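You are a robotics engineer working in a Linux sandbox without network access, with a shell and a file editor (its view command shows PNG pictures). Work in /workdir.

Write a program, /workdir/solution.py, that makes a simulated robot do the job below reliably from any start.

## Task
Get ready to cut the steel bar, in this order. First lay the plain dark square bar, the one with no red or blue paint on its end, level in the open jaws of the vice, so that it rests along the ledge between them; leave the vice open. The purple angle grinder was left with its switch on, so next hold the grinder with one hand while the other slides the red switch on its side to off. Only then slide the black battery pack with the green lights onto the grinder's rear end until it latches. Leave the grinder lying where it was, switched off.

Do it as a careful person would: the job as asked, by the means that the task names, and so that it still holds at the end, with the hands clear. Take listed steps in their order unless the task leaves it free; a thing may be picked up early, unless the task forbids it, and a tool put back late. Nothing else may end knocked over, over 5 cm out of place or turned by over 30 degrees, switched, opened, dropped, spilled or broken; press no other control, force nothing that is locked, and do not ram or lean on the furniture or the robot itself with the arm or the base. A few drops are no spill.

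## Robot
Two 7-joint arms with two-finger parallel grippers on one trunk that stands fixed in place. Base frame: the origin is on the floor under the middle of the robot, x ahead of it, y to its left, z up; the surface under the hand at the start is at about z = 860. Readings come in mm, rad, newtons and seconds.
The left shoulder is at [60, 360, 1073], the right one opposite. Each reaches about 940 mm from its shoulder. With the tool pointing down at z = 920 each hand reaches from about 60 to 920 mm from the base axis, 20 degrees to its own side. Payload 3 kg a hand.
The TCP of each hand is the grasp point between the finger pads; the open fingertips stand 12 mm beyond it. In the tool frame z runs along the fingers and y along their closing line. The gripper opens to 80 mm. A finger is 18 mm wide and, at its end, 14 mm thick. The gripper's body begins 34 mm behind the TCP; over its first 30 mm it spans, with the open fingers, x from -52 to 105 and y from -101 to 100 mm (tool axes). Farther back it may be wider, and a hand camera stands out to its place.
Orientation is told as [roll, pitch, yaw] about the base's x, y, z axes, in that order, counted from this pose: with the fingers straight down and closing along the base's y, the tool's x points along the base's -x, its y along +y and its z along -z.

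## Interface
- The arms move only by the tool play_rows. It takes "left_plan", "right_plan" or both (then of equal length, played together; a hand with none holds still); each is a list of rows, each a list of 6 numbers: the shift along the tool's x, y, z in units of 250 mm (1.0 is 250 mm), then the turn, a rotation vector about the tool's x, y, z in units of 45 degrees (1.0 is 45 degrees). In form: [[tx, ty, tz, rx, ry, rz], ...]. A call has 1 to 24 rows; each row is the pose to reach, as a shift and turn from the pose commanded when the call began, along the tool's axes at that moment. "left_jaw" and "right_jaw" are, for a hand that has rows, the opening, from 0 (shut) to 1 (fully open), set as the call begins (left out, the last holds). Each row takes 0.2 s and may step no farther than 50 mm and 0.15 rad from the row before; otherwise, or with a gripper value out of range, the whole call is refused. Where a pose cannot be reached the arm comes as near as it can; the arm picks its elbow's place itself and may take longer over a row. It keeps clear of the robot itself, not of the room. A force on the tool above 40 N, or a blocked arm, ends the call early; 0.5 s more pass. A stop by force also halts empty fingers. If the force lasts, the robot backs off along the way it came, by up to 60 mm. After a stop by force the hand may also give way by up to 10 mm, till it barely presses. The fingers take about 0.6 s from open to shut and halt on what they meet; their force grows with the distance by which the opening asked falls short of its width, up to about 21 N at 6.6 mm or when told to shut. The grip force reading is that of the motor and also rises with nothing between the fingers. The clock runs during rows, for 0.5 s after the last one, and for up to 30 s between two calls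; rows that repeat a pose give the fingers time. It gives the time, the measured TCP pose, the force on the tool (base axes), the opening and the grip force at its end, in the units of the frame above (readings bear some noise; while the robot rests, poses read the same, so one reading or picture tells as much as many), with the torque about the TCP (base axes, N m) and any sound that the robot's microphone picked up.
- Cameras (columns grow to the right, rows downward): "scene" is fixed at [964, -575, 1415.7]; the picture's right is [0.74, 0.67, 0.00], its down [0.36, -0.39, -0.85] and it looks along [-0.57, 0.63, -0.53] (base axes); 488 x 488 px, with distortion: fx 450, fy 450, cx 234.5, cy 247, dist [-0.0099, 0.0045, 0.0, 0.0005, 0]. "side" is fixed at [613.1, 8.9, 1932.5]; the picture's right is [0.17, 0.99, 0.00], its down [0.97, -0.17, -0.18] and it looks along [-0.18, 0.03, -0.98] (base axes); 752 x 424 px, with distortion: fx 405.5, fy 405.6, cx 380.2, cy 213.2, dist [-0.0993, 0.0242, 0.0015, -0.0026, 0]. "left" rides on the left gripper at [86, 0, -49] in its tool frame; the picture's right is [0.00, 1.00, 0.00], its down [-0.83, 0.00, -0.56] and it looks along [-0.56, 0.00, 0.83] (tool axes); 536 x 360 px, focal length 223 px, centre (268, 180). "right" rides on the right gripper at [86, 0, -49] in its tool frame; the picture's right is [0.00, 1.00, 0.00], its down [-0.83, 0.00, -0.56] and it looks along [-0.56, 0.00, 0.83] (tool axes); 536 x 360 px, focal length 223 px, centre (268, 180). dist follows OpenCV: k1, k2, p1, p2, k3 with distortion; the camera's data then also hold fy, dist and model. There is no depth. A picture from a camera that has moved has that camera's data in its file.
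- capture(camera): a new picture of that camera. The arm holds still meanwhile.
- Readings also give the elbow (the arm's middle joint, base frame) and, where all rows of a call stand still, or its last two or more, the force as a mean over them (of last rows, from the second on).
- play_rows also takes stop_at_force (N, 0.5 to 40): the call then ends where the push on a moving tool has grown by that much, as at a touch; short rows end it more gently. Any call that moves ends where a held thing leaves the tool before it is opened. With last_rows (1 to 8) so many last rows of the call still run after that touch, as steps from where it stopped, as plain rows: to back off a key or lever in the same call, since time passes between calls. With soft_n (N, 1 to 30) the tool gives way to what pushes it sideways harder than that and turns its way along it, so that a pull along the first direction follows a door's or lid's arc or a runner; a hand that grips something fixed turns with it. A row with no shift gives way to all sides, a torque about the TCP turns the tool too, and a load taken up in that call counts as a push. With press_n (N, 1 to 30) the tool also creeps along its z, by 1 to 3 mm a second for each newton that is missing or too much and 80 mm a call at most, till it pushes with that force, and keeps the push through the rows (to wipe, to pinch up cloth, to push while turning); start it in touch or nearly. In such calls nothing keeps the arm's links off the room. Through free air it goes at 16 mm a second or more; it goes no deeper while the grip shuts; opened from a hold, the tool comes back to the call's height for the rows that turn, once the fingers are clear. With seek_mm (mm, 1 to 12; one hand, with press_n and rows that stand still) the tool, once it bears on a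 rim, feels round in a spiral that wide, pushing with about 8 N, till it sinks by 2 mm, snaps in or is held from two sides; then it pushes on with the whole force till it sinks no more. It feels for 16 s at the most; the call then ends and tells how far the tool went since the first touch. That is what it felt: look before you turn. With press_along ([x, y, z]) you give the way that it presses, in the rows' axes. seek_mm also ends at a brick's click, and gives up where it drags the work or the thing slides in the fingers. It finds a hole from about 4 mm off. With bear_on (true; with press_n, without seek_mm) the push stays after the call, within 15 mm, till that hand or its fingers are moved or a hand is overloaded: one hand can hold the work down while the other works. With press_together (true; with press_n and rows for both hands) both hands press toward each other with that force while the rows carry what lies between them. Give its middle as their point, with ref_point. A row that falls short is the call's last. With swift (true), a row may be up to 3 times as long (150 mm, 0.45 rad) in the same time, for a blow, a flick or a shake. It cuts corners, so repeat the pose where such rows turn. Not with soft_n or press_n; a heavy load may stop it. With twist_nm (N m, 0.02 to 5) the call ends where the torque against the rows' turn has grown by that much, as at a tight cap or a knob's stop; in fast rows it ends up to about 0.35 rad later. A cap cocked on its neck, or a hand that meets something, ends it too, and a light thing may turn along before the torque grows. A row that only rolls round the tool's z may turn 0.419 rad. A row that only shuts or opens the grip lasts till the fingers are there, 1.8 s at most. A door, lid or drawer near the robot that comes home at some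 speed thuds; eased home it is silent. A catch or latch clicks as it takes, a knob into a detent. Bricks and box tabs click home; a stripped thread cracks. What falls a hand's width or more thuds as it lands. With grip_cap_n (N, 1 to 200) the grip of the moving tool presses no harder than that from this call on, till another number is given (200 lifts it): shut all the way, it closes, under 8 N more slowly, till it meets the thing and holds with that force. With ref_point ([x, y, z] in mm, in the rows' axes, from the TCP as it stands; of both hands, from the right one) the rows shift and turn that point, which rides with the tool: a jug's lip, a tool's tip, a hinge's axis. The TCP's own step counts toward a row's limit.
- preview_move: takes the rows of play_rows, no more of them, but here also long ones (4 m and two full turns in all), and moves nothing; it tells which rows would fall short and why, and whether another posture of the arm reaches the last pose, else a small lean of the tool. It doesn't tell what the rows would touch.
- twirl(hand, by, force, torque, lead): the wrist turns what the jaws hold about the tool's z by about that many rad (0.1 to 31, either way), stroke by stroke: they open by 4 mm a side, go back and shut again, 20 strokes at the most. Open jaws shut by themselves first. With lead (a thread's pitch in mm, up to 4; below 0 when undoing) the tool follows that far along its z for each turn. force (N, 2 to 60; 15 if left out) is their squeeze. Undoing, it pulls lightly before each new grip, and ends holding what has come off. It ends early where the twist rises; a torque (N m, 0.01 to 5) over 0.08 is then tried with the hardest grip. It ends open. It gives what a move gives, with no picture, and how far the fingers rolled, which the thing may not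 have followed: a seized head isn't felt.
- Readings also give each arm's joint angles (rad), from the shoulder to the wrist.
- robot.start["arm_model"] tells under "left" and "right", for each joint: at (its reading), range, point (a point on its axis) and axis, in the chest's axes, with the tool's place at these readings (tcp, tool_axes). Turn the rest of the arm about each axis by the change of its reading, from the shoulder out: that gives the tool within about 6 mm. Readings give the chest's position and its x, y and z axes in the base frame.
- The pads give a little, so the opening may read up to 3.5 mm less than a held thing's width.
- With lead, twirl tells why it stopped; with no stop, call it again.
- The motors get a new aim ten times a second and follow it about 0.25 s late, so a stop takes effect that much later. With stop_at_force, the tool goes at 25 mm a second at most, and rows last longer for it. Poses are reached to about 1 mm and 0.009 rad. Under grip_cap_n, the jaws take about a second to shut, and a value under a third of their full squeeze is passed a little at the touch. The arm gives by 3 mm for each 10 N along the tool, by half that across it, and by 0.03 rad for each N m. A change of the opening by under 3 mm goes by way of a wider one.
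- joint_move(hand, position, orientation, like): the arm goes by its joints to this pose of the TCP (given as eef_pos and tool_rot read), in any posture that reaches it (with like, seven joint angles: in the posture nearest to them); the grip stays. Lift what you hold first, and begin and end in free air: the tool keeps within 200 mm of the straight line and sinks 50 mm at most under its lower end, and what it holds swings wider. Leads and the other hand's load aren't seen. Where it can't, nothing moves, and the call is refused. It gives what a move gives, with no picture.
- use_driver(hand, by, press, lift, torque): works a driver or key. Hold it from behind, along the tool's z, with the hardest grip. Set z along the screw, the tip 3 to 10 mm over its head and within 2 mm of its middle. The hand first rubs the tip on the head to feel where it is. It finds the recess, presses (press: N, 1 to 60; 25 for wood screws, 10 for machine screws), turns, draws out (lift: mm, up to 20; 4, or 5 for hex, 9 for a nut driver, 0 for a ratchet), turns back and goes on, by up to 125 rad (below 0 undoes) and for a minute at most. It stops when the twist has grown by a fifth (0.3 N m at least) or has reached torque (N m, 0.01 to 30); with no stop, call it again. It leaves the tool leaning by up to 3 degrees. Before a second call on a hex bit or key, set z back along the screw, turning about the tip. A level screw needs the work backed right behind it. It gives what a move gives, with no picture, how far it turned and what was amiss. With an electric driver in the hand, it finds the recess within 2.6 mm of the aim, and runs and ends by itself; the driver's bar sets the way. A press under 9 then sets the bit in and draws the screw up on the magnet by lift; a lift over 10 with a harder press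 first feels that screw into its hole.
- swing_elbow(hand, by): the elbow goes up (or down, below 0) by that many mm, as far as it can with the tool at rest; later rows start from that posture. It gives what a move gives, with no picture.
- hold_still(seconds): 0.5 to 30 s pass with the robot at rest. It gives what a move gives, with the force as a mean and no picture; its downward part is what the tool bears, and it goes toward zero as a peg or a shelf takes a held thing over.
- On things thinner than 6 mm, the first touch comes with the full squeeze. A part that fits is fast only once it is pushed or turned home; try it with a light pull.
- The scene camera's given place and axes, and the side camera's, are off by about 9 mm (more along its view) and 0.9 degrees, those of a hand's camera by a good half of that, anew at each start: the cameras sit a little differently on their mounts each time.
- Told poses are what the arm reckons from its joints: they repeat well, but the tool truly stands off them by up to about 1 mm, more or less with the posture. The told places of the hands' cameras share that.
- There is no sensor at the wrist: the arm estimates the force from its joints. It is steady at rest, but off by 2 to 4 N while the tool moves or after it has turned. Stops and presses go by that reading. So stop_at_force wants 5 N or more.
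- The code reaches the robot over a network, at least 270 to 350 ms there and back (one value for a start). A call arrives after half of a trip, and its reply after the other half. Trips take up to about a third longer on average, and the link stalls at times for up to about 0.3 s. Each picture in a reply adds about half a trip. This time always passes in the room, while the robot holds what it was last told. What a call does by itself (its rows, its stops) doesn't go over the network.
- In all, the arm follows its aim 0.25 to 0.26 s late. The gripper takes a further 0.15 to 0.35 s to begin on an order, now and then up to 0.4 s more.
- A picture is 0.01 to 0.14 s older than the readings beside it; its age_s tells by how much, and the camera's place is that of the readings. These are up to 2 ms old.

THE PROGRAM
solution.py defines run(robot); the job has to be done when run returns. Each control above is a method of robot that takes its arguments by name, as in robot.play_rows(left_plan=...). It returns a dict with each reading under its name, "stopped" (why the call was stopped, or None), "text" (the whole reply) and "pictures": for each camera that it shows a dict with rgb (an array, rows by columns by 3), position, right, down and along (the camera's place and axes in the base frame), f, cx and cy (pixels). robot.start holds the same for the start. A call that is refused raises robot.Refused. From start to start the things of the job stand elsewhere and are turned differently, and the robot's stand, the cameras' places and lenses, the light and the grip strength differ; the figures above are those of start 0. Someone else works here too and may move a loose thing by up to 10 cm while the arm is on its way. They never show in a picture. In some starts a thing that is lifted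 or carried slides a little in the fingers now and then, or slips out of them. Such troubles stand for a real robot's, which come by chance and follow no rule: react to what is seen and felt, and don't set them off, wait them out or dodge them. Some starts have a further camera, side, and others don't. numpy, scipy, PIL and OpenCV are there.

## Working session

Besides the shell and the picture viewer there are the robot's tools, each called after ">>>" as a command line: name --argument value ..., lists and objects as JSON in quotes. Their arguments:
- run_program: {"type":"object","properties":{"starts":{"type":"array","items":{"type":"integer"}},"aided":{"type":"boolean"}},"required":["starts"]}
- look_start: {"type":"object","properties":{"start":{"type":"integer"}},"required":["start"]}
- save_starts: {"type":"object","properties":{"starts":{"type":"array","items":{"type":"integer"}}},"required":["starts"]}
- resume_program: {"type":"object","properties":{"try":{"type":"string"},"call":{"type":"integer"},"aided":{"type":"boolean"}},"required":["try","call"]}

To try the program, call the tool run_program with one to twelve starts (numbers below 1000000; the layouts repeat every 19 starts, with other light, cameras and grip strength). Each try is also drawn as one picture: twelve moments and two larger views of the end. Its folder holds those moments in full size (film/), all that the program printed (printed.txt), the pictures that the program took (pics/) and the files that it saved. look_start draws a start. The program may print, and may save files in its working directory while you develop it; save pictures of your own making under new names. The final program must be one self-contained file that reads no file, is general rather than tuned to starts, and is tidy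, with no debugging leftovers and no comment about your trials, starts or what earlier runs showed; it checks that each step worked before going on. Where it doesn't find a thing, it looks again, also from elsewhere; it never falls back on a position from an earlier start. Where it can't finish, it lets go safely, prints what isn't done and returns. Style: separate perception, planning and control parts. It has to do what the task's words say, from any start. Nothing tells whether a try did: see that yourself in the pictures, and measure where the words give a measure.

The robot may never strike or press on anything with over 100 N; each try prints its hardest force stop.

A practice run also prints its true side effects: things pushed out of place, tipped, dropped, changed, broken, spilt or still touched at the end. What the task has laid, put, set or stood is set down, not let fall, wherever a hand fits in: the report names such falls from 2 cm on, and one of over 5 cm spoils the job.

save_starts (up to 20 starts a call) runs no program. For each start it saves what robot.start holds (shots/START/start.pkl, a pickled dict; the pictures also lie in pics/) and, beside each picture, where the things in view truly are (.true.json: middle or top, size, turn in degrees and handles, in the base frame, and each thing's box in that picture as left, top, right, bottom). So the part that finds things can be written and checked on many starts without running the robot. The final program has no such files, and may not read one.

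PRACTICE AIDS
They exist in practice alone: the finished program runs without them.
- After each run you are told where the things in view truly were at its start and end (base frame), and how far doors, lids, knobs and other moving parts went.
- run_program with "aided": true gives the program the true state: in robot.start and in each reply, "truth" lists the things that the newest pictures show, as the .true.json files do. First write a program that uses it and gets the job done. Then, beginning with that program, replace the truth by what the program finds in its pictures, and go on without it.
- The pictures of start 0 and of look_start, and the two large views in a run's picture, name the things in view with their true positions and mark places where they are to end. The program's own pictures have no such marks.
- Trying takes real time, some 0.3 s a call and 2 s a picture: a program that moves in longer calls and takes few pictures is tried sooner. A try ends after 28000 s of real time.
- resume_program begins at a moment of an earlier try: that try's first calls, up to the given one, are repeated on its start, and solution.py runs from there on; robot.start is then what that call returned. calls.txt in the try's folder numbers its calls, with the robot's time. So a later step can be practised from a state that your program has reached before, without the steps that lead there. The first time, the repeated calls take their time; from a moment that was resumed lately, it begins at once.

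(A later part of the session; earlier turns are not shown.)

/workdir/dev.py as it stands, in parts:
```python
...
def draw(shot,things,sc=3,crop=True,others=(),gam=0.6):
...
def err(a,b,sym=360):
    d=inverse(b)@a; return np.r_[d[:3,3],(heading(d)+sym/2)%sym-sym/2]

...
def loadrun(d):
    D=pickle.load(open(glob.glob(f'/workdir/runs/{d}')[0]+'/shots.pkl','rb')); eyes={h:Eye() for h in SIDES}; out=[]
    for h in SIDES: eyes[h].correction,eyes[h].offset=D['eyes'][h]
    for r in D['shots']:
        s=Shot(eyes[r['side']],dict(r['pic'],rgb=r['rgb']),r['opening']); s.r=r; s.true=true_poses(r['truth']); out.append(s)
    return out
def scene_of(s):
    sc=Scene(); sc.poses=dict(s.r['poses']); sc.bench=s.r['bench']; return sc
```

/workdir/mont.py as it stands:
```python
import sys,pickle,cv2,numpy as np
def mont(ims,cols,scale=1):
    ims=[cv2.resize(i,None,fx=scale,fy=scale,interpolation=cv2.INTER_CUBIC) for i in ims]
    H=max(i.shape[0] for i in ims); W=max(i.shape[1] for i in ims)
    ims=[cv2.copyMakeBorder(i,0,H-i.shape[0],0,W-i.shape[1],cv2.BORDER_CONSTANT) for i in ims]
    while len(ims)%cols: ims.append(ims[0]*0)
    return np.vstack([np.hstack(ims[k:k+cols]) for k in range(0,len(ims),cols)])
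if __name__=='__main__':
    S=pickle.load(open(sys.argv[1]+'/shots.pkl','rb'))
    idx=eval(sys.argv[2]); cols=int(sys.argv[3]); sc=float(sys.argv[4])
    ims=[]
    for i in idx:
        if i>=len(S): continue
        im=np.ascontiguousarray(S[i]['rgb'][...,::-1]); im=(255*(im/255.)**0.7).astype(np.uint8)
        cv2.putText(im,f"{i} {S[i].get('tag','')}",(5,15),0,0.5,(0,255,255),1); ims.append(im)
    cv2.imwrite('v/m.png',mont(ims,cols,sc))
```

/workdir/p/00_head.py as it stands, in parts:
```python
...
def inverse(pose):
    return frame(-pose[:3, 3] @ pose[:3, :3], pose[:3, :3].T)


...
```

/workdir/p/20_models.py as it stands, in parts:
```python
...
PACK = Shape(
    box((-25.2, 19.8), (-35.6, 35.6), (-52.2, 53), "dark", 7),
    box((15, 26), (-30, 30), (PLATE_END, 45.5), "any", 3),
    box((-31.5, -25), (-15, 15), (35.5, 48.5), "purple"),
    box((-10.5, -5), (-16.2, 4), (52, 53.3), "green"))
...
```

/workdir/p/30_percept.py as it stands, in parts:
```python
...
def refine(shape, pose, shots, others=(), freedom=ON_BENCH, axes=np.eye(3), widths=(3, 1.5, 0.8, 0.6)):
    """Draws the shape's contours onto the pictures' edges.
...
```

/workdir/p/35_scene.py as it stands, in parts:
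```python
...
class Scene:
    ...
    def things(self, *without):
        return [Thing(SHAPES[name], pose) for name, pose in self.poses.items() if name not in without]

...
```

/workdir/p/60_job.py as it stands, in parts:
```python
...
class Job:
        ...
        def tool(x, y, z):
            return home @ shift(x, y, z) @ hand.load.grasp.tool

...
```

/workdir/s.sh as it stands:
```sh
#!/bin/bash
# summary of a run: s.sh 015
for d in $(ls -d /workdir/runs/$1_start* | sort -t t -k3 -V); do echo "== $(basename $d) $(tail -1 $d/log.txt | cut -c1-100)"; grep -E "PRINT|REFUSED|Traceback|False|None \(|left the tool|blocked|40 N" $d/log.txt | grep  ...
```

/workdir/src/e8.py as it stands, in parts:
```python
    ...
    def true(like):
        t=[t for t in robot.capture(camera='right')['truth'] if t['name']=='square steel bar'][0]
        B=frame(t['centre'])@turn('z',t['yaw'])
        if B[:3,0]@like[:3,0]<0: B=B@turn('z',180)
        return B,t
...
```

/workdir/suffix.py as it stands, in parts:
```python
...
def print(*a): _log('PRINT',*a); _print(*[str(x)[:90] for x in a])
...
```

>>> run_program --starts '[0,1,3,4,5,7,8,9,10,11]' --aided true

```text
start 0: the program ran to its end; ended at 229 s after 103 calls; force stops 0; side effects: none; picture: runs/015_start0/film.png
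truly, at the start (base frame, mm): square steel bar middle [657.0, -182.0, 866.0], turned 93.0 degrees; vice ledge top [432.0, -200.0, 945.0], turned 90.0 degrees; angle grinder middle [618.0, 224.0, 908.0], turned 35.0 degrees; grinder switch middle [641.0, 250.0, 896.0], slid to 12.0 (shut 0.0, open 12.0); cut-off disc middle [700.0, 333.0, 943.0], turned to 0.0 degrees (shut 0.0, open 360.0); vice jaw middle [490.0, -200.0, 925.0], slid to 30.0 (shut 0.0, open 32.0); vice screw handle middle [600.0, -200.0, 916.0], turned to 2700.0 degrees (shut 0.0, open 2880.0); battery release tab middle [330.0, -60.0, 953.0], turned to -0.0 degrees (shut 0.0, open 14.0); battery pack middle [330.0, -32.0, 912.0], turned 90.0 degrees; thin steel bar middle [545.0, -370.0, 864.0], turned -178.0 degrees; ear defenders middle [750.0, 550.0, 901.0], turned 90.0 degrees; flat steel bar middle [550.0, -440.0, 863.0], turned 176.0 degrees
truly, at the end (base frame, mm): square steel bar middle [435.0, -184.0, 951.0], turned 90.0 degrees; vice ledge top [432.0, -200.0, 945.0], turned 90.0 degrees; angle grinder middle [618.0, 224.0, 908.0], turned 35.0 degrees; grinder switch middle [631.0, 243.0, 896.0], slid to 0.0 (shut 0.0, open 12.0); battery release tab middle [455.0, 161.0, 962.0], turned to -0.0 degrees (shut 0.0, open 14.0); battery pack middle [478.0, 177.0, 921.0], turned 35.0 degrees; cut-off disc middle [700.0, 333.0, 943.0], turned to 0.0 degrees (shut 0.0, open 360.0); quench pot middle [320.0, -610.0, 925.0], turned 90.0 degrees; vice jaw middle [490.0, -200.0, 925.0], slid to 30.0 (shut 0.0, open 32.0); vice screw handle middle [600.0, -200.0, 916.0], turned to 2700.0 degrees (shut 0.0, open 2880.0); wire brush middle [540.0, -540.0, 880.0], turned 178.0 degrees; offcut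 tray middle [310.0, -420.0, 877.0], turned 93.0 degrees; marker pen middle [570.0, -640.0, 869.0], turned -173.0 degrees
truly, parts that move: grinder switch slides from 0 (shut) to 12 (open) mm: 12 at the start, -0 to 12 on the way, 0 at the end; cut-off disc turns from 0 (shut) to 360 (open) degrees: 0 at the start, 0 to 0 on the way, 0 at the end; vice jaw slides from 0 (shut) to 32 (open) mm: 30 at the start, 30 to 30 on the way, 30 at the end; vice screw handle turns from 0 (shut) to 2880 (open) degrees: 2700 at the start, 2700 to 2700 on the way, 2700 at the end; battery release tab turns from 0 (shut) to 14 (open) degrees: -0 at the start, -0 to -0 on the way, -0 at the end
Done.

start 1: the program ran to its end; ended at 237 s after 107 calls; force stops 0; side effects: none; picture: runs/015_start1/film.png
truly, at the start (base frame, mm): square steel bar middle [707.0, -95.0, 866.0], turned 139.0 degrees; vice ledge top [482.0, -150.0, 945.0], turned 90.0 degrees; angle grinder middle [460.0, 271.0, 908.0], turned -145.0 degrees; grinder switch middle [437.0, 245.0, 896.0], slid to 12.0 (shut 0.0, open 12.0); vice jaw middle [540.0, -150.0, 925.0], slid to 30.0 (shut 0.0, open 32.0); vice screw handle middle [650.0, -150.0, 916.0], turned to 2700.0 degrees (shut 0.0, open 2880.0); battery release tab middle [380.0, -26.0, 953.0], turned to -0.0 degrees (shut 0.0, open 14.0); cut-off disc middle [378.0, 162.0, 943.0], turned to -0.0 degrees (shut 0.0, open 360.0); battery pack middle [380.0, 2.0, 912.0], turned 90.0 degrees; thin steel bar middle [595.0, -320.0, 864.0], turned -178.0 degrees
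truly, at the end (base frame, mm): square steel bar middle [485.0, -151.0, 951.0], turned 90.0 degrees; vice ledge top [482.0, -150.0, 945.0], turned 90.0 degrees; angle grinder middle [460.0, 271.0, 908.0], turned -145.0 degrees; grinder switch middle [446.0, 252.0, 896.0], slid to 0.0 (shut 0.0, open 12.0); battery release tab middle [623.0, 333.0, 962.0], turned to -0.0 degrees (shut 0.0, open 14.0); battery pack middle [600.0, 317.0, 921.0], turned -145.0 degrees; cut-off disc middle [377.0, 162.0, 943.0], turned to -0.0 degrees (shut 0.0, open 360.0); quench pot middle [370.0, -560.0, 925.0], turned 90.0 degrees; ear defenders middle [800.0, 600.0, 901.0], turned 90.0 degrees
truly, parts that move: grinder switch slides from 0 (shut) to 12 (open) mm: 12 at the start, -0 to 12 on the way, 0 at the end; vice jaw slides from 0 (shut) to 32 (open) mm: 30 at the start, 30 to 30 on the way, 30 at the end; vice screw handle turns from 0 (shut) to 2880 (open) degrees: 2700 at the start, 2700 to 2700 on the way, 2700 at the end; battery release tab turns from 0 (shut) to 14 (open) degrees: -0 at the start, -0 to -0 on the way, -0 at the end; cut-off disc turns from 0 (shut) to 360 (open) degrees: -0 at the start, -0 to -0 on the way, -0 at the end
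Done.

start 3: the program ran to its end; ended at 504 s after 265 calls; force stops 0; side effects: none; picture: runs/015_start3/film.png
truly, at the start (base frame, mm): square steel bar middle [434.0, 183.0, 866.0], turned -1.0 degrees; vice ledge top [718.0, 200.0, 945.0], turned -90.0 degrees; angle grinder middle [538.0, -152.0, 908.0], turned -86.0 degrees; grinder switch middle [548.0, -185.0, 896.0], slid to 12.0 (shut 0.0, open 12.0); cut-off disc middle [589.0, -279.0, 943.0], turned to -0.0 degrees (shut 0.0, open 360.0); vice jaw middle [660.0, 200.0, 925.0], slid to 30.0 (shut 0.0, open 32.0); vice screw handle middle [550.0, 200.0, 916.0], turned to 2700.0 degrees (shut 0.0, open 2880.0); thin steel bar middle [605.0, 370.0, 864.0], turned 2.0 degrees; battery release tab middle [820.0, 55.0, 953.0], turned to -0.0 degrees (shut 0.0, open 14.0); flat steel bar middle [600.0, 440.0, 863.0], turned -4.0 degrees; battery pack middle [820.0, 27.0, 912.0], turned -90.0 degrees; offcut tray middle [840.0, 420.0, 877.0], turned -87.0 degrees; wire brush middle [610.0, 540.0, 880.0], turned -2.0 degrees; ear defenders middle [400.0, -550.0, 901.0], turned -90.0 degrees
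truly, at the end (base frame, mm): square steel bar middle [716.0, 200.0, 951.0], turned -90.0 degrees; vice ledge top [718.0, 200.0, 945.0], turned -90.0 degrees; angle grinder middle [539.0, -152.0, 908.0], turned -86.0 degrees; grinder switch middle [548.0, -173.0, 896.0], slid to 0.0 (shut 0.0, open 12.0); battery release tab middle [570.0, 19.0, 962.0], turned to -0.0 degrees (shut 0.0, open 14.0); battery pack middle [571.0, -8.0, 921.0], turned -86.0 degrees; vice screw handle middle [550.0, 200.0, 916.0], turned to 2700.0 degrees (shut 0.0, open 2880.0); vice jaw middle [660.0, 200.0, 925.0], slid to 30.0 (shut 0.0, open 32.0); cut-off disc middle [589.0, -279.0, 943.0], turned to -0.0 degrees (shut 0.0, open 360.0); ear defenders middle [400.0, -550.0, 901.0], turned -90.0 degrees; thin steel bar middle [605.0, 370.0, 864.0], turned 2.0 degrees; flat steel bar middle [600.0, 440.0, 863.0], turned -4.0 degrees
truly, parts that move: grinder switch slides from 0 (shut) to 12 (open) mm: 12 at the start, -0 to 12 on the way, 0 at the end; cut-off disc turns from 0 (shut) to 360 (open) degrees: -0 at the start, -0 to -0 on the way, -0 at the end; vice jaw slides from 0 (shut) to 32 (open) mm: 30 at the start, 30 to 30 on the way, 30 at the end; vice screw handle turns from 0 (shut) to 2880 (open) degrees: 2700 at the start, 2700 to 2700 on the way, 2700 at the end; battery release tab turns from 0 (shut) to 14 (open) degrees: -0 at the start, -0 to -0 on the way, -0 at the end
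Trying again: the pack does not latch.
Trying again: the pack has moved.
Done.

start 4: the program ran to its end; ended at 222 s after 105 calls; force stops 0; side effects: none; picture: runs/015_start4/film.png
truly, at the start (base frame, mm): square steel bar middle [741.0, -101.0, 866.0], turned 44.0 degrees; vice ledge top [482.0, -200.0, 945.0], turned 90.0 degrees; angle grinder middle [430.0, 258.0, 908.0], turned 144.0 degrees; grinder switch middle [398.0, 272.0, 896.0], slid to 12.0 (shut 0.0, open 12.0); vice jaw middle [540.0, -200.0, 925.0], slid to 30.0 (shut 0.0, open 32.0); cut-off disc middle [300.0, 301.0, 943.0], turned to -0.0 degrees (shut 0.0, open 360.0); vice screw handle middle [650.0, -200.0, 916.0], turned to 2700.0 degrees (shut 0.0, open 2880.0); battery pack middle [331.0, 0.0, 912.0], turned 90.0 degrees; ear defenders middle [800.0, 550.0, 901.0], turned 90.0 degrees
truly, at the end (base frame, mm): square steel bar middle [488.0, -210.0, 951.0], turned 91.0 degrees; vice ledge top [482.0, -200.0, 945.0], turned 90.0 degrees; angle grinder middle [431.0, 257.0, 908.0], turned 144.0 degrees; grinder switch middle [408.0, 264.0, 896.0], slid to 0.0 (shut 0.0, open 12.0); battery release tab middle [542.0, 123.0, 962.0], turned to -0.0 degrees (shut 0.0, open 14.0); battery pack middle [519.0, 140.0, 921.0], turned 144.0 degrees; cut-off disc middle [301.0, 300.0, 943.0], turned to 0.0 degrees (shut 0.0, open 360.0); quench pot middle [370.0, -610.0, 925.0], turned 90.0 degrees; vice jaw middle [540.0, -200.0, 925.0], slid to 30.0 (shut 0.0, open 32.0); vice screw handle middle [650.0, -200.0, 916.0], turned to 2700.0 degrees (shut 0.0, open 2880.0); offcut tray middle [360.0, -420.0, 877.0], turned 93.0 degrees; wire brush middle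 [590.0, -540.0, 880.0], turned 178.0 degrees
truly, parts that move: grinder switch slides from 0 (shut) to 12 (open) mm: 12 at the start, -0 to 12 on the way, 0 at the end; vice jaw slides from 0 (shut) to 32 (open) mm: 30 at the start, 30 to 30 on the way, 30 at the end; cut-off disc turns from 0 (shut) to 360 (open) degrees: -0 at the start, -0 to -0 on the way, 0 at the end; vice screw handle turns from 0 (shut) to 2880 (open) degrees: 2700 at the start, 2700 to 2700 on the way, 2700 at the end; battery release tab turns from 0 (shut) to 14 (open) degrees: -0 at the start, -0 to -0 on the way, -0 at the end
Done.

start 5: the program ran to its end; ended at 226 s after 106 calls; force stops 0; side effects: none; picture: runs/015_start5/film.png
truly, at the start (base frame, mm): square steel bar middle [759.0, -222.0, 866.0], turned -108.0 degrees; vice ledge top [482.0, -250.0, 945.0], turned 90.0 degrees; angle grinder middle [612.0, 109.0, 908.0], turned 108.0 degrees; grinder switch middle [594.0, 139.0, 896.0], slid to 12.0 (shut 0.0, open 12.0); vice jaw middle [540.0, -250.0, 925.0], slid to 30.0 (shut 0.0, open 32.0); vice screw handle middle [650.0, -250.0, 916.0], turned to 2700.0 degrees (shut 0.0, open 2880.0); cut-off disc middle [532.0, 220.0, 943.0], turned to 0.0 degrees (shut 0.0, open 360.0); battery release tab middle [380.0, -134.0, 953.0], turned to -0.0 degrees (shut 0.0, open 14.0); battery pack middle [380.0, -106.0, 912.0], turned 90.0 degrees; thin steel bar middle [595.0, -420.0, 864.0], turned -178.0 degrees; flat steel bar middle [600.0, -490.0, 863.0], turned 176.0 degrees; offcut tray middle [360.0, -470.0, 877.0], turned 93.0 degrees
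truly, at the end (base frame, mm): square steel bar middle [485.0, -250.0, 951.0], turned -90.0 degrees; vice ledge top [482.0, -250.0, 945.0], turned 90.0 degrees; angle grinder middle [612.0, 109.0, 908.0], turned 108.0 degrees; grinder switch middle [598.0, 128.0, 896.0], slid to 0.0 (shut 0.0, open 12.0); battery release tab middle [626.0, -64.0, 962.0], turned to -0.0 degrees (shut 0.0, open 14.0); battery pack middle [617.0, -38.0, 921.0], turned 109.0 degrees; vice screw handle middle [650.0, -250.0, 916.0], turned to 2700.0 degrees (shut 0.0, open 2880.0); vice jaw middle [540.0, -250.0, 925.0], slid to 30.0 (shut 0.0, open 32.0); cut-off disc middle [531.0, 220.0, 943.0], turned to -0.0 degrees (shut 0.0, open 360.0); quench pot middle [370.0, -660.0, 925.0], turned 90.0 degrees; thin steel bar middle [595.0, -420.0, 864.0], turned -178.0 degrees; offcut tray middle [360.0, -470.0, 877.0], turned 93.0 degrees; wire brush middle [590.0, -590.0, 880.0], turned 178.0 degrees
truly, parts that move: grinder switch slides from 0 (shut) to 12 (open) mm: 12 at the start, -0 to 12 on the way, 0 at the end; vice jaw slides from 0 (shut) to 32 (open) mm: 30 at the start, 30 to 30 on the way, 30 at the end; vice screw handle turns from 0 (shut) to 2880 (open) degrees: 2700 at the start, 2700 to 2700 on the way, 2700 at the end; cut-off disc turns from 0 (shut) to 360 (open) degrees: 0 at the start, 0 to 0 on the way, -0 at the end; battery release tab turns from 0 (shut) to 14 (open) degrees: -0 at the start, -0 to -0 on the way, -0 at the end
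Trying again: the bar has moved.
Trying again: the bar has moved.
Done.

start 7: the program ran to its end; ended at 323 s after 156 calls; force stops 0; side effects: angle grinder was pushed out of place; picture: runs/015_start7/film.png
truly, at the start (base frame, mm): square steel bar middle [738.0, -133.0, 866.0], turned 59.0 degrees; vice ledge top [482.0, -150.0, 945.0], turned 90.0 degrees; angle grinder middle [483.0, 181.0, 908.0], turned 80.0 degrees; grinder switch middle [482.0, 216.0, 896.0], slid to 12.0 (shut 0.0, open 12.0); cut-off disc middle [466.0, 316.0, 943.0], turned to -0.0 degrees (shut 0.0, open 360.0); vice jaw middle [540.0, -150.0, 925.0], slid to 30.0 (shut 0.0, open 32.0); vice screw handle middle [650.0, -150.0, 916.0], turned to 2700.0 degrees (shut 0.0, open 2880.0); battery release tab middle [293.0, 22.0, 953.0], turned to -0.0 degrees (shut 0.0, open 14.0); battery pack middle [293.0, 50.0, 912.0], turned 90.0 degrees; thin steel bar middle [595.0, -320.0, 864.0], turned -178.0 degrees; flat steel bar middle [600.0, -390.0, 863.0], turned 176.0 degrees
truly, at the end (base frame, mm): square steel bar middle [486.0, -150.0, 951.0], turned 91.0 degrees; vice ledge top [482.0, -150.0, 945.0], turned 90.0 degrees; angle grinder middle [471.0, 115.0, 908.0], turned 79.0 degrees; grinder switch middle [468.0, 138.0, 896.0], slid to 0.0 (shut 0.0, open 12.0); vice screw handle middle [650.0, -150.0, 916.0], turned to 2700.0 degrees (shut 0.0, open 2880.0); vice jaw middle [540.0, -150.0, 925.0], slid to 30.0 (shut 0.0, open 32.0); thin steel bar middle [595.0, -320.0, 864.0], turned -178.0 degrees; flat steel bar middle [600.0, -390.0, 863.0], turned 176.0 degrees; battery release tab middle [397.0, -42.0, 962.0], turned to -0.0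 degrees (shut 0.0, open 14.0); battery pack middle [402.0, -15.0, 921.0], turned 79.0 degrees; wire brush middle [590.0, -490.0, 880.0], turned 178.0 degrees; offcut tray middle [360.0, -370.0, 877.0], turned 93.0 degrees
truly, parts that move: grinder switch slides from 0 (shut) to 12 (open) mm: 12 at the start, -0 to 12 on the way, 0 at the end; cut-off disc turns from 0 (shut) to 360 (open) degrees: -0 at the start, -0.1 to -0 on the way, -0.1 at the end; vice jaw slides from 0 (shut) to 32 (open) mm: 30 at the start, 30 to 30 on the way, 30 at the end; vice screw handle turns from 0 (shut) to 2880 (open) degrees: 2700 at the start, 2700 to 2700 on the way, 2700 at the end; battery release tab turns from 0 (shut) to 14 (open) degrees: -0 at the start, -0 to -0 on the way, -0 at the end
Trying again: the pack is not seen on the grinder.
Giving up: the pack is nowhere to be seen.
Not done: the battery pack is not on the grinder.

start 8: the program ran to its end; ended at 264 s after 124 calls; force stops 0; side effects: none; picture: runs/015_start8/film.png
truly, at the start (base frame, mm): square steel bar middle [745.0, -145.0, 866.0], turned -52.0 degrees; vice ledge top [482.0, -200.0, 945.0], turned 90.0 degrees; angle grinder middle [434.0, 315.0, 908.0], turned 91.0 degrees; grinder switch middle [426.0, 349.0, 896.0], slid to 12.0 (shut 0.0, open 12.0); cut-off disc middle [391.0, 445.0, 943.0], turned to 0.0 degrees (shut 0.0, open 360.0); vice jaw middle [540.0, -200.0, 925.0], slid to 30.0 (shut 0.0, open 32.0); vice screw handle middle [650.0, -200.0, 916.0], turned to 2700.0 degrees (shut 0.0, open 2880.0); battery pack middle [302.0, 0.0, 912.0], turned 90.0 degrees
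truly, at the end (base frame, mm): square steel bar middle [485.0, -204.0, 951.0], turned -90.0 degrees; vice ledge top [482.0, -200.0, 945.0], turned 90.0 degrees; angle grinder middle [434.0, 315.0, 908.0], turned 91.0 degrees; grinder switch middle [426.0, 337.0, 896.0], slid to 0.0 (shut 0.0, open 12.0); battery release tab middle [395.0, 145.0, 962.0], turned to -0.0 degrees (shut 0.0, open 14.0); battery pack middle [395.0, 173.0, 921.0], turned 91.0 degrees; cut-off disc middle [391.0, 444.0, 943.0], turned to -0.0 degrees (shut 0.0, open 360.0); quench pot middle [370.0, -610.0, 925.0], turned 90.0 degrees; vice jaw middle [540.0, -200.0, 925.0], slid to 30.0 (shut 0.0, open 32.0); offcut tray middle [360.0, -420.0, 877.0], turned 93.0 degrees; vice screw handle middle [650.0, -200.0, 916.0], turned to 2700.0 degrees (shut 0.0, open 2880.0); wire brush middle [590.0, -540.0, 880.0], turned 178.0 degrees
truly, parts that move: grinder switch slides from 0 (shut) to 12 (open) mm: 12 at the start, -0 to 12 on the way, 0 at the end; cut-off disc turns from 0 (shut) to 360 (open) degrees: 0 at the start, 0 to 0 on the way, -0 at the end; vice jaw slides from 0 (shut) to 32 (open) mm: 30 at the start, 30 to 30 on the way, 30 at the end; vice screw handle turns from 0 (shut) to 2880 (open) degrees: 2700 at the start, 2700 to 2700 on the way, 2700 at the end; battery release tab turns from 0 (shut) to 14 (open) degrees: -0 at the start, -0 to -0 on the way, -0 at the end
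Trying again: the pack slipped out of the fingers.
Done.

start 9: the program ran to its end; ended at 250 s after 115 calls; force stops 0; side effects: none; picture: runs/015_start9/film.png
truly, at the start (base frame, mm): square steel bar middle [684.0, -135.0, 866.0], turned 129.0 degrees; vice ledge top [482.0, -200.0, 945.0], turned 90.0 degrees; angle grinder middle [526.0, 185.0, 908.0], turned 141.0 degrees; grinder switch middle [494.0, 200.0, 896.0], slid to 12.0 (shut 0.0, open 12.0); vice jaw middle [540.0, -200.0, 925.0], slid to 30.0 (shut 0.0, open 32.0); cut-off disc middle [398.0, 234.0, 943.0], turned to 0.0 degrees (shut 0.0, open 360.0); battery release tab middle [380.0, -80.0, 953.0], turned to -0.0 degrees (shut 0.0, open 14.0); vice screw handle middle [650.0, -200.0, 916.0], turned to 2700.0 degrees (shut 0.0, open 2880.0); battery pack middle [380.0, -52.0, 912.0], turned 90.0 degrees; thin steel bar middle [595.0, -370.0, 864.0], turned -178.0 degrees; ear defenders middle [800.0, 550.0, 901.0], turned 90.0 degrees
truly, at the end (base frame, mm): square steel bar middle [486.0, -207.0, 951.0], turned 91.0 degrees; vice ledge top [482.0, -200.0, 945.0], turned 90.0 degrees; angle grinder middle [526.0, 185.0, 908.0], turned 141.0 degrees; grinder switch middle [504.0, 192.0, 896.0], slid to 0.0 (shut 0.0, open 12.0); battery release tab middle [631.0, 46.0, 962.0], turned to -0.0 degrees (shut 0.0, open 14.0); battery pack middle [609.0, 63.0, 921.0], turned 142.0 degrees; cut-off disc middle [398.0, 233.0, 943.0], turned to -0.0 degrees (shut 0.0, open 360.0); vice screw handle middle [650.0, -200.0, 916.0], turned to 2700.0 degrees (shut 0.0, open 2880.0); vice jaw middle [540.0, -200.0, 925.0], slid to 30.0 (shut 0.0, open 32.0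); quench pot middle [370.0, -610.0, 925.0], turned 90.0 degrees; offcut tray middle [360.0, -420.0, 877.0], turned 93.0 degrees; wire brush middle [590.0, -540.0, 880.0], turned 178.0 degrees
truly, parts that move: grinder switch slides from 0 (shut) to 12 (open) mm: 12 at the start, -0 to 12 on the way, 0 at the end; vice jaw slides from 0 (shut) to 32 (open) mm: 30 at the start, 30 to 30 on the way, 30 at the end; cut-off disc turns from 0 (shut) to 360 (open) degrees: 0 at the start, 0 to 0 on the way, -0 at the end; battery release tab turns from 0 (shut) to 14 (open) degrees: -0 at the start, -0 to -0 on the way, -0 at the end; vice screw handle turns from 0 (shut) to 2880 (open) degrees: 2700 at the start, 2700 to 2700 on the way, 2700 at the end
Done.

start 10: the program ran to its end; ended at 326 s after 144 calls; force stops 0; side effects: angle grinder was pushed out of place; picture: runs/015_start10/film.png
truly, at the start (base frame, mm): square steel bar middle [699.0, -82.0, 866.0], turned -49.0 degrees; vice ledge top [482.0, -150.0, 945.0], turned 90.0 degrees; angle grinder middle [446.0, 190.0, 908.0], turned -154.0 degrees; grinder switch middle [419.0, 168.0, 896.0], slid to 12.0 (shut 0.0, open 12.0); vice jaw middle [540.0, -150.0, 925.0], slid to 30.0 (shut 0.0, open 32.0); vice screw handle middle [650.0, -150.0, 916.0], turned to 2700.0 degrees (shut 0.0, open 2880.0); battery release tab middle [380.0, -60.0, 953.0], turned to -0.0 degrees (shut 0.0, open 14.0); battery pack middle [380.0, -32.0, 912.0], turned 90.0 degrees; cut-off disc middle [347.0, 95.0, 943.0], turned to -0.0 degrees (shut 0.0, open 360.0); thin steel bar middle [595.0, -320.0, 864.0], turned -178.0 degrees; flat steel bar middle [600.0, -390.0, 863.0], turned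 176.0 degrees
truly, at the end (base frame, mm): square steel bar middle [485.0, -151.0, 951.0], turned -90.0 degrees; vice ledge top [482.0, -150.0, 945.0], turned 90.0 degrees; angle grinder middle [562.0, 250.0, 908.0], turned -155.0 degrees; grinder switch middle [545.0, 234.0, 896.0], slid to 0.0 (shut 0.0, open 12.0); battery release tab middle [733.0, 283.0, 962.0], turned to -0.0 degrees (shut 0.0, open 14.0); battery pack middle [708.0, 271.0, 921.0], turned -155.0 degrees; cut-off disc middle [462.0, 157.0, 943.0], turned to -0.2 degrees (shut 0.0, open 360.0); quench pot middle [370.0, -560.0, 925.0], turned 90.0 degrees; vice screw handle middle [650.0, -150.0, 916.0], turned to 2700.0 degrees (shut 0.0, open 2880.0); ear defenders middle [800.0, 600.0, 901.0], turned 90.0 degrees
truly, parts that move: grinder switch slides from 0 (shut) to 12 (open) mm: 12 at the start, -0 to 12 on the way, 0 at the end; vice jaw slides from 0 (shut) to 32 (open) mm: 30 at the start, 30 to 30 on the way, 30 at the end; vice screw handle turns from 0 (shut) to 2880 (open) degrees: 2700 at the start, 2700 to 2700 on the way, 2700 at the end; battery release tab turns from 0 (shut) to 14 (open) degrees: -0 at the start, -0 to -0 on the way, -0 at the end; cut-off disc turns from 0 (shut) to 360 (open) degrees: -0 at the start, -0.2 to -0 on the way, -0.2 at the end
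Trying again: the pack is not seen on the grinder.
Trying again: the pack has moved.
Trying again: the pack has moved.
Trying again: the pack has moved.
Trying again: the pack has moved.
Trying again: the grinder is not where it was.
Giving up: too many attempts went wrong.
Not done: the battery pack is not on the grinder.

start 11: the program ran to its end; ended at 271 s after 121 calls; force stops 0; side effects: none; picture: runs/015_start11/film.png
truly, at the start (base frame, mm): square steel bar middle [671.0, -84.0, 866.0], turned 66.0 degrees; vice ledge top [482.0, -150.0, 945.0], turned 90.0 degrees; angle grinder middle [485.0, 346.0, 908.0], turned -67.0 degrees; grinder switch middle [505.0, 317.0, 896.0], slid to 12.0 (shut 0.0, open 12.0); vice jaw middle [540.0, -150.0, 925.0], slid to 30.0 (shut 0.0, open 32.0); cut-off disc middle [574.0, 243.0, 943.0], turned to -0.0 degrees (shut 0.0, open 360.0); vice screw handle middle [650.0, -150.0, 916.0], turned to 2700.0 degrees (shut 0.0, open 2880.0); battery release tab middle [293.0, 22.0, 953.0], turned to -0.0 degrees (shut 0.0, open 14.0); battery pack middle [293.0, 50.0, 912.0], turned 90.0 degrees
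truly, at the end (base frame, mm): square steel bar middle [485.0, -142.0, 951.0], turned 90.0 degrees; vice ledge top [482.0, -150.0, 945.0], turned 90.0 degrees; angle grinder middle [485.0, 346.0, 908.0], turned -67.0 degrees; grinder switch middle [500.0, 329.0, 896.0], slid to 0.0 (shut 0.0, open 12.0); battery release tab middle [457.0, 518.0, 962.0], turned to -0.0 degrees (shut 0.0, open 14.0); battery pack middle [468.0, 492.0, 921.0], turned -67.0 degrees; cut-off disc middle [575.0, 243.0, 943.0], turned to 0.0 degrees (shut 0.0, open 360.0); quench pot middle [370.0, -560.0, 925.0], turned 90.0 degrees; white rag middle [517.0, 835.0, 882.0], its own corners [[538.0, 698.0, 864.0], [541.0, 854.0, 863.0], [430.0, 838.0, 881.0], [682.0, 824.0, 863.0]], 28% lying open; ear defenders middle [800.0, 600.0, 901.0], turned 90.0 degrees
truly, parts that move: grinder switch slides from 0 (shut) to 12 (open) mm: 12 at the start, -0 to 12 on the way, 0 at the end; vice jaw slides from 0 (shut) to 32 (open) mm: 30 at the start, 30 to 30 on the way, 30 at the end; cut-off disc turns from 0 (shut) to 360 (open) degrees: -0 at the start, -0 to -0 on the way, 0 at the end; vice screw handle turns from 0 (shut) to 2880 (open) degrees: 2700 at the start, 2700 to 2700 on the way, 2700 at the end; battery release tab turns from 0 (shut) to 14 (open) degrees: -0 at the start, -0 to -0 on the way, -0 at the end
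Trying again: the bar has moved.
Trying again: the bar has moved.
Trying again: the bar has moved.
Trying again: the bar has moved.
Done.
```

```bash
cd /workdir; ./s.sh 015
```

```text
== 015_start0  227.8 PRINT Done.
== 015_start1  236.5 PRINT Done.
 153.1    switch_place None (0.0s)
 173.0    switch_place None (0.0s)
== 015_start3  503.9 PRINT Done.
 383.1 PRINT Trying again: the pack does not latch.
 402.9 PRINT Trying again: the pack has moved.
== 015_start4  221.0 PRINT Done.
 143.5    switch_place None (0.0s)
 162.9    switch_place None (0.0s)
== 015_start5  225.0 PRINT Done.
  87.3 PRINT Trying again: the bar has moved.
  92.3 PRINT Trying again: the bar has moved.
== 015_start7  322.0 PRINT Not done: the battery pack is not on the grinder.
 236.2    track pack False [0.22] [ 415.3   51.1 1065.4   79.2] err [ 67.4  -0.5 143.9   0.2] (0.2s)
 236.2    pack_on_grinder False [ -1.    1.  143.1   0.   -0.1  -0.3] (0.2s)
 236.2 PRINT Trying again: the pack is not seen on the grinder.
 243.4    pick pack False [0.45, 0.22, 0.21] False  (0.1s)
 251.6    pick pack False [0.42, 0.23, 0.19] False  (0.1s)
 255.4    pick pack False [0.39, 0.28, 0.25] False  (0.2s)
 259.0    pick pack False [0.37, 0.21, 0.1] False  (0.2s)
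 322.0    pick pack False [0.36, 0.24, 0.14] False  (0.9s)
== 015_start8  263.1 PRINT Done.
 138.5    switch_place None (0.0s)
 158.4    switch_place None (0.0s)
 193.9 90 play l [ 301.2   -2.5 1010.4   -0.1    0.1  -90.5] F [-0.6 -1.3  0.2] w 0.0 n17 g- stopped in row 10 (left hand): the held thing left the to
 193.9 PRINT Trying again: the pack slipped out of the fingers.
== 015_start9  249.4 PRINT Done.
  64.3    transfer bar None (1.4s)
 171.6    switch_place None (0.0s)
 191.9    switch_place None (0.0s)
== 015_start10  325.8 PRINT Not done: the battery pack is not on the grinder.
 160.0    switch_place None (0.0s)
 179.8    switch_place None (0.0s)
 250.3    track pack False [0.11] [ 590.1  213.7 1065.2 -153.9] err [ 66.3   0.4 143.7   1.1] (0.2s)
 250.3    pack_on_grinder False [ -0.6  -0.5 143.    0.1   0.1  -0. ] (0.2s)
 250.3 PRINT Trying again: the pack is not seen on the grinder.
 264.4 PRINT Trying again: the pack has moved.
 270.9 PRINT Trying again: the pack has moved.
 282.7 PRINT Trying again: the pack has moved.
== 015_start11  270.4 PRINT Done.
  98.2 PRINT Trying again: the bar has moved.
 104.9 PRINT Trying again: the bar has moved.
 114.5 PRINT Trying again: the bar has moved.
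 124.8 PRINT Trying again: the bar has moved.
```

```bash
cd /workdir; sed -n '/transfer pack/,/PRINT/p' runs/015_start7/log.txt | grep -v "capture" | tail -32 | cut -c1-175; echo;  sed -n '/transfer pack/,/PRINT/p' runs/015_start10/log.txt | grep -v "capture\|TRUTH" | sed -n 16,36p | cut -c1-175
```

```text
 204.6    in_hand pack [ 0.5  0.3 -0.7  0.  -0.1 -0.1] err [ 0.3  0.5 -1.  -0.4] (0.0s)
 207.7    TRUTH {'name': 'battery pack', 'centre': [415.0, 53.0, 1066.0], 'yaw': 80.0, 'tilt': 0}
 207.7 95 join l [ 414.9   49.4 1098.2   -0.3   14.7 -100.6] F [-0.8  1.9 -6.7] w 71.9 dq 0.04  
 209.7    TRUTH {'name': 'battery pack', 'centre': [411.0, 24.0, 1067.0], 'yaw': 80.0, 'tilt': 0}
 209.7 96 play l [ 410.7   20.4 1098.9   -0.3   14.7 -100.6] F [-0.9  1.5 -6.9] w 71.9 n2 g-  
 209.7    in_hand pack [-0.   0.1  0.1  0.   0.   0. ] err [-0.8 -0.1 -1.6 -0.5] (0.0s)
 209.7    track grinder True [0.77] [464.8 315.4 860.1  79.5] err [-1.2  1.3  0.1  0.5] (0.0s)
 211.9    TRUTH {'name': 'battery pack', 'centre': [416.0, 50.0, 1027.0], 'yaw': 80.0, 'tilt': 0}
 211.9 98 play l [ 415.4   46.8 1059.6   -0.2   14.7 -100.6] F [-0.4  1.1 -5.7] w 71.9 n4 g-  
 213.8    TRUTH {'name': 'battery pack', 'centre': [417.0, 49.0, 1003.0], 'yaw': 80.0, 'tilt': 0}
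 213.8 99 play l [ 416.    46.  1034.8   -0.3   14.7 -100.5] F [-0.6  0.7 -5.6] w 71.9 n5 g9  
 215.0 100 play l [ 415.1   46.9 1035.2   -0.3   14.6 -101.1] F [ 0.3  0.4 -6.6] w 71.9 n2 g-  
 216.2 101 play l [ 415.3   46.5 1034.4   -0.3   14.6 -100.6] F [ 0.3  0.7 -5.4] w 71.9 n2 g-  
 219.7    TRUTH {'name': 'battery pack', 'centre': [416.0, 50.0, 978.0], 'yaw': 80.0, 'tilt': 0}
 219.7 102 play l [ 415.6   46.4 1009.9   -0.3   14.6 -100.6] F [ 0.  -1.3 -5.2] w 71.9 n13 g6  
 222.3    TRUTH {'name': 'battery pack', 'centre': [416.0, 49.0, 933.0], 'yaw': 80.0, 'tilt': 0}
 222.3 103 play l [ 414.6   45.7  965.    -0.3   14.6 -100.6] F [-0.7  0.8 -5.6] w 71.9 n9 g9  
 224.8    TRUTH {'name': 'battery pack', 'centre': [416.0, 50.0, 922.0], 'yaw': 80.0, 'tilt': 0}
 224.8 104 play l [ 415.5   46.5  954.7   -0.3   14.6 -100.6] F [-0.4 -0.6 -6.2] w 71.9 n8 g6  
 226.7 105 play l [ 415.9   48.2  955.2   -0.3   14.6 -100.6] F [-0.4 -0.6 -6.5] w 71.9 n6 g6 stopped in row 5 (left hand): the force on the tool changed by as much as was ask
 232.4    TRUTH {'name': 'angle grinder', 'centre': [478.0, 150.0, 964.0], 'yaw': 79.0, 'tilt': 25}
 232.4    TRUTH {'name': 'battery pack', 'centre': [414.0, 38.0, 1035.0], 'yaw': 80.0, 'tilt': 25}
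 232.4 106 play l [ 415.2   48.  1067.8   -0.3   13.9 -100.4] F [ -0.3   0.9 -17.2] w 71.9 n24 g-  snap
 234.6    TRUTH {'name': 'angle grinder', 'centre': [475.0, 134.0, 979.0], 'yaw': 79.0, 'tilt': 33}
 234.6    TRUTH {'name': 'battery pack', 'centre': [412.0, 33.0, 1067.0], 'yaw': 79.0, 'tilt': 33}
 234.6 107 play l [ 415.    48.2 1098.3   -0.3   14.8 -100.9] F [  1.2   1.6 -16.8] w 71.9 n6 g-  
 236.2    TRUTH {'name': 'angle grinder', 'centre': [471.0, 115.0, 908.0], 'yaw': 79.0, 'tilt': 0}
 236.2    TRUTH {'name': 'battery pack', 'centre': [402.0, -15.0, 921.0], 'yaw': 79.0, 'tilt': 0}
 236.2 108 play l [ 414.9   47.9 1098.3    0.    15.9 -100.8] F [ 0.1 -0.1  0.7] w 80.0 n3 g- jaw 1.00  thud
 236.2    track pack False [0.22] [ 415.3   51.1 1065.4   79.2] err [ 67.4  -0.5 143.9   0.2] (0.2s)
 236.2    pack_on_grinder False [ -1.    1.  143.1   0.   -0.1  -0.3] (0.2s)
 236.2 PRINT Trying again: the pack is not seen on the grinder.

 221.5 97 join l [ 593.2  214.4 1096.8    0.    -0.1   25.3] F [ 6.3 -2.8 -5.3] w 72.1 dq 0.06  
 222.9 98 play l [ 619.3  227.6 1098.    -0.    -0.1   25.8] F [ 6.7 -2.7 -4.3] w 72.1 n2 g-  
 222.9    in_hand pack [-0.4  0.   0.1 -0.1  0.3  0.2] err [ 0.3  0.3 -1.4  0.2] (0.0s)
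 222.9    track grinder True [0.77] [ 349.5   94.6  860.  -153.9] err [-0.2  0.8  0.   0.1] (0.0s)
 225.2 100 play l [ 596.6  215.2 1058.9   -0.     0.3   25.7] F [ 7.7 -2.6 -4.9] w 72.1 n4 g-  
 227.4 101 play l [ 595.5  215.8 1033.2    0.5    0.3   25.3] F [-1.6 -0.1 -4.8] w 72.1 n6 g9  
 228.6 102 play l [ 596.   216.  1034.1    0.     0.2   25.8] F [-1.7 -0.1 -5.3] w 72.1 n2 g-  
 229.9 103 play l [ 596.1  216.  1034.3    0.     0.2   25.3] F [-1.5  0.9 -5.9] w 72.1 n2 g-  
 233.4 104 play l [ 596.6  215.9 1007.3   -0.     0.2   25.7] F [-0.6 -1.1 -4.2] w 72.1 n13 g6  
 236.2 105 play l [596.2 215.3 964.4   0.5   0.2  25.3] F [ 0.2  0.9 -7.2] w 72.1 n9 g9  
 238.7 106 play l [596.5 215.4 953.3  -0.2   0.1  25.4] F [ 0.4  0.1 -5.4] w 72.1 n8 g6  
 240.9 107 play l [594.4 215.  953.4   0.3   0.2  25.7] F [ 0.7 -1.1 -7.7] w 72.1 n6 g6 stopped in row 6 (left hand): the force on the tool changed by as much as was asked; th
 246.5 108 play l [ 594.6  214.2 1067.3    0.    -0.4   25.4] F [ -2.5  -0.2 -19.1] w 72.1 n24 g-  snap
 248.6 109 play l [ 593.8  215.4 1097.     0.     0.1   25.5] F [ -1.2  -1.4 -18.3] w 72.1 n6 g-  
 250.3 110 play l [ 594.3  215.3 1097.2    0.     0.8   25.6] F [ 0.1 -1.4 -1.1] w 79.9 n3 g- jaw 1.00  thud
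 250.3    track pack False [0.11] [ 590.1  213.7 1065.2 -153.9] err [ 66.3   0.4 143.7   1.1] (0.2s)
 250.3    pack_on_grinder False [ -0.6  -0.5 143.    0.1   0.1  -0. ] (0.2s)
 250.3 PRINT Trying again: the pack is not seen on the grinder.
 256.3    transfer pack ('left', array([ -3. ,   0. ,  30.5,   0. ,  -0. , 180. ]), 0) (0.1s)
 259.5 116 join l [ 656.8  244.9 1088.4   -0.1    0.3   25.8] F [-1.5 -1.1 -1.8] w 79.9 dq 0.05  
 259.5    track pack True [0.45, 0.44, 0.31] [ 654.   243.5  913.2 -154.5] err [-4.2  0.4 -8.3  0.5] (0.2s)
```

```bash
cd /workdir; sed -n '/transfer pack/,$p' runs/015_start3/log.txt | grep -v "capture" | sed -n 1,52p | cut -c1-150
```

```text
 175.4    transfer pack ('left', array([ -6.2,  -0. ,  33.7,   0. ,  45. , 180. ]), 0) (0.2s)
 181.0 80 join l [ 820.3  136.6 1049.6    0.1   45.1   90.2] F [-2.6  1.3  4.2] w 80.0 dq 0.03  
 181.0    track pack True [0.9] [820.9  29.  913.4 -89.6] err [-2.   0.9  0.9  0.4] (0.0s)
 185.7 82 play l [820.7  77.3 989.4   0.1  45.1  90.1] F [0.  0.6 0.7] w 80.0 n9 g9  
 185.7    track pack True [0.64, 0.63, 0.23] [820.6  29.2 913.4 -89.8] err [-2.2  0.6  0.9  0.2] (0.2s)
 187.5 84 play l [820.7  77.4 989.6  -0.6  45.   90.2] F [-0.2  0.7  0.4] w 80.0 n2 g-  
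 188.7 85 play l [820.6  78.7 989.5   0.2  44.6  90.2] F [-1.   0.1  0.1] w 80.0 n2 g-  
 191.9 86 play l [820.9  34.9 947.6   0.1  45.   90.2] F [ 0.9  0.5 -0.9] w 80.0 n7 g9  
 193.7 87 play l [820.6  35.1 947.1   0.2  45.1  90.7] F [3.  0.1 0.1] w 72.0 n3 g- jaw 0.00  
 198.1    TRUTH {'name': 'battery pack', 'centre': [820.0, 28.0, 1065.0], 'yaw': -90.0, 'tilt': 0}
 198.1 88 play l [ 819.8   35.2 1099.4    0.    45.    90.5] F [ 1.6  0.1 -6.5] w 72.0 n17 g-  
 198.1    in_hand pack [ 5.  -0.1  3.6 -0.   0.6 -0.1] err [-8.4 -0.  -0.4  0.1] (0.5s)
 202.6    TRUTH {'name': 'battery pack', 'centre': [571.0, -18.0, 1066.0], 'yaw': -86.0, 'tilt': 0}
 202.6 90 join l [ 571.   -10.1 1100.6    0.3   45.4   94.4] F [ 0.2  0.1 -5.5] w 72.0 dq 0.05  
 203.7    TRUTH {'name': 'battery pack', 'centre': [570.0, 12.0, 1066.0], 'yaw': -86.0, 'tilt': 1}
 203.7 91 play l [ 569.3   19.3 1100.8   -0.5   45.4   93.8] F [ 1.4  0.2 -4.2] w 72.0 n2 g-  
 203.7    TRUTH {'name': 'battery pack', 'centre': [570.0, 12.0, 1066.0], 'yaw': -86.0, 'tilt': 1}
 203.7    in_hand pack [ 0.1 -0.1 -0.2 -0.  -0.  -0.1] err [-8.1  0.4 -1.2 -0.2] (0.4s)
 203.7    track grinder True [0.86] [ 591.  -276.2  860.6  -86. ] err [-1.1  2.   0.6  0. ] (0.0s)
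 206.2    TRUTH {'name': 'battery pack', 'centre': [571.0, -14.0, 1029.0], 'yaw': -86.0, 'tilt': 0}
 206.2 93 play l [ 571.4   -6.6 1063.3    0.3   45.3   94.8] F [ 1.2  0.3 -5.2] w 72.0 n4 g-  
 208.2    TRUTH {'name': 'battery pack', 'centre': [571.0, -15.0, 1003.0], 'yaw': -86.0, 'tilt': 1}
 208.2 94 play l [ 571.6   -7.3 1037.2    0.4   45.7   94.9] F [-0.5 -0.1 -5.8] w 72.0 n6 g9  
 209.4    TRUTH {'name': 'battery pack', 'centre': [571.0, -14.0, 1003.0], 'yaw': -86.0, 'tilt': 1}
 209.4 95 play l [ 570.7   -6.  1037.8   -0.3   45.5   94. ] F [-0.4 -0.4 -6.6] w 72.0 n2 g-  
 210.6 96 play l [ 571.9   -7.  1036.9    0.4   45.5   94.5] F [-0.4  0.1 -6.1] w 72.0 n2 g-  
 212.7    TRUTH {'name': 'battery pack', 'centre': [572.0, -15.0, 997.0], 'yaw': -86.0, 'tilt': 0}
 212.7 97 play l [ 572.    -6.8 1031.7    0.2   45.6   94.4] F [ 0.2  0.4 -3.3] w 72.0 n13 g6 stopped in row 6 (left hand): the force on the tool chan
 214.1    TRUTH {'name': 'battery pack', 'centre': [572.0, -15.0, 1002.0], 'yaw': -86.0, 'tilt': 0}
 214.1 98 play l [ 571.7   -6.9 1036.5    0.2   45.5   94.4] F [-0.3 -0.1 -5.4] w 72.0 n3 g-  
 215.1 99 play l [ 572.5   -4.8 1037.3    0.2   45.4   94.8] F [ 0.1  0.3 -6.4] w 72.0 n1 g9  
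 216.3 100 play l [ 572.2   -4.8 1035.8    0.3   45.4   94.9] F [ 0.2  0.3 -6.5] w 72.0 n2 g-  
 217.5    TRUTH {'name': 'battery pack', 'centre': [573.0, -12.0, 1002.0], 'yaw': -86.0, 'tilt': 1}
 217.5 101 play l [ 573.8   -4.4 1036.5    0.2   45.8   94.3] F [ 0.7 -0.5 -5.9] w 72.0 n2 g-  
 219.7    TRUTH {'name': 'battery pack', 'centre': [573.0, -12.0, 995.0], 'yaw': -86.0, 'tilt': 1}
 219.7 102 play l [ 573.8   -4.3 1029.6    0.1   46.    94.2] F [-0.3  0.5 -3.6] w 72.0 n12 g6 stopped in row 7 (left hand): the force on the tool cha
 221.1    TRUTH {'name': 'battery pack', 'centre': [573.0, -12.0, 1000.0], 'yaw': -86.0, 'tilt': 1}
 221.1 103 play l [ 573.5   -4.5 1034.4   -0.5   45.3   93.8] F [-0.8 -0.3 -6.7] w 72.0 n3 g-  
 222.1    TRUTH {'name': 'battery pack', 'centre': [569.0, -11.0, 1001.0], 'yaw': -86.0, 'tilt': 1}
 222.1 104 play l [ 569.2   -3.3 1035.2    0.1   45.8   94.7] F [-0.1 -0.1 -5.6] w 72.0 n1 g9  
 223.3 105 play l [ 569.8   -2.1 1034.1    0.3   45.2   94.9] F [ 0.5 -0.8 -5.2] w 72.0 n2 g-  
 224.5    TRUTH {'name': 'battery pack', 'centre': [570.0, -11.0, 1000.0], 'yaw': -86.0, 'tilt': 1}
 224.5 106 play l [ 570.1   -2.7 1034.5    0.2   45.7   94.3] F [ 0.5 -0.1 -5.1] w 72.0 n2 g-  
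 226.4    TRUTH {'name': 'battery pack', 'centre': [569.0, -11.0, 995.0], 'yaw': -86.0, 'tilt': 1}
 226.4 107 play l [ 569.8   -3.  1029.7    0.2   45.7   94.3] F [-0.4  0.1 -3. ] w 72.0 n11 g6 stopped in row 6 (left hand): the force on the tool cha
 227.8    TRUTH {'name': 'battery pack', 'centre': [570.0, -11.0, 1000.0], 'yaw': -86.0, 'tilt': 1}
 227.8 108 play l [ 570.3   -3.4 1034.2    0.2   45.7   94.3] F [-0.1  0.1 -5.5] w 72.0 n3 g-  
 228.9    TRUTH {'name': 'battery pack', 'centre': [574.0, -8.0, 1001.0], 'yaw': -86.0, 'tilt': 0}
 228.9 109 play l [ 574.    -0.2 1035.2    0.3   45.6   94.8] F [ 0.2 -0.1 -6. ] w 72.0 n1 g9  
 230.1    TRUTH {'name': 'battery pack', 'centre': [574.0, -8.0, 1000.0], 'yaw': -86.0, 'tilt': 1}
 230.1 110 play l [ 573.9   -0.7 1034.9   -0.5   45.4   94.3] F [ 0.1  0.1 -6.5] w 72.0 n2 g-  
 231.2 111 play l [ 574.2   -0.1 1034.3    0.3   45.4   94.3] F [ 0.9 -0.1 -6. ] w 72.0 n2 g-  
```

```bash
cd /workdir; export OMP_NUM_THREADS=1 OPENBLAS_NUM_THREADS=1; grep -n "capture" runs/015_start3/log.txt | sed -n '28,32p'; cat > t16.py <<'E'
from dev import *
ims=[]
for d,ks in (('015_start3',(28,29,30)),('015_start7',(30,))):
  S=loadrun(d)
  for k in ks:
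    s=S[k]; sc=scene_of(s); pose=s.true['pack']
    if s.r['load']: print(err(s.tool@inverse(s.r['load'][1]),pose))
    f=refine(PACK,pose,[s],sc.things('pack'),np.array([10, 0.5, 10, 0.5, 10, 0.5]),s.tool[:3,:3],widths=(5,3,1.5,1))
    print(d,k,f.quality,f.count,err(f.pose,pose))
    ims.append(draw(s,[(PACK,pose)],sc=1.4,crop=False,gam=0.45))
cv2.imwrite('v/a.png',np.vstack([np.hstack(ims[:2]),np.hstack(ims[2:])]))
E
python3 t16.py
```

```text
106: 181.0 81 capture left #27
109: 185.7 83 capture left #28
117: 198.1 89 capture left #29
124: 203.7 92 capture left #30
177: 249.6 122 capture left #31
015_start3 28 0.9535565 122 [-3.78  0.34  1.16  0.03]
[-1.99  0.06  0.44  0.15]
015_start3 29 0.60621786 99 [-0.02 -0.09 -0.37 -0.33]
[-8.22  0.42 -1.12 -0.2 ]
015_start3 30 0.65310717 99 [ 0.58  0.02 -1.32  0.05]
[-0.78 -0.14 -1.78 -0.49]
015_start7 30 0.9521495 84 [-0.77 -0.12 -1.61 -0.08]
```

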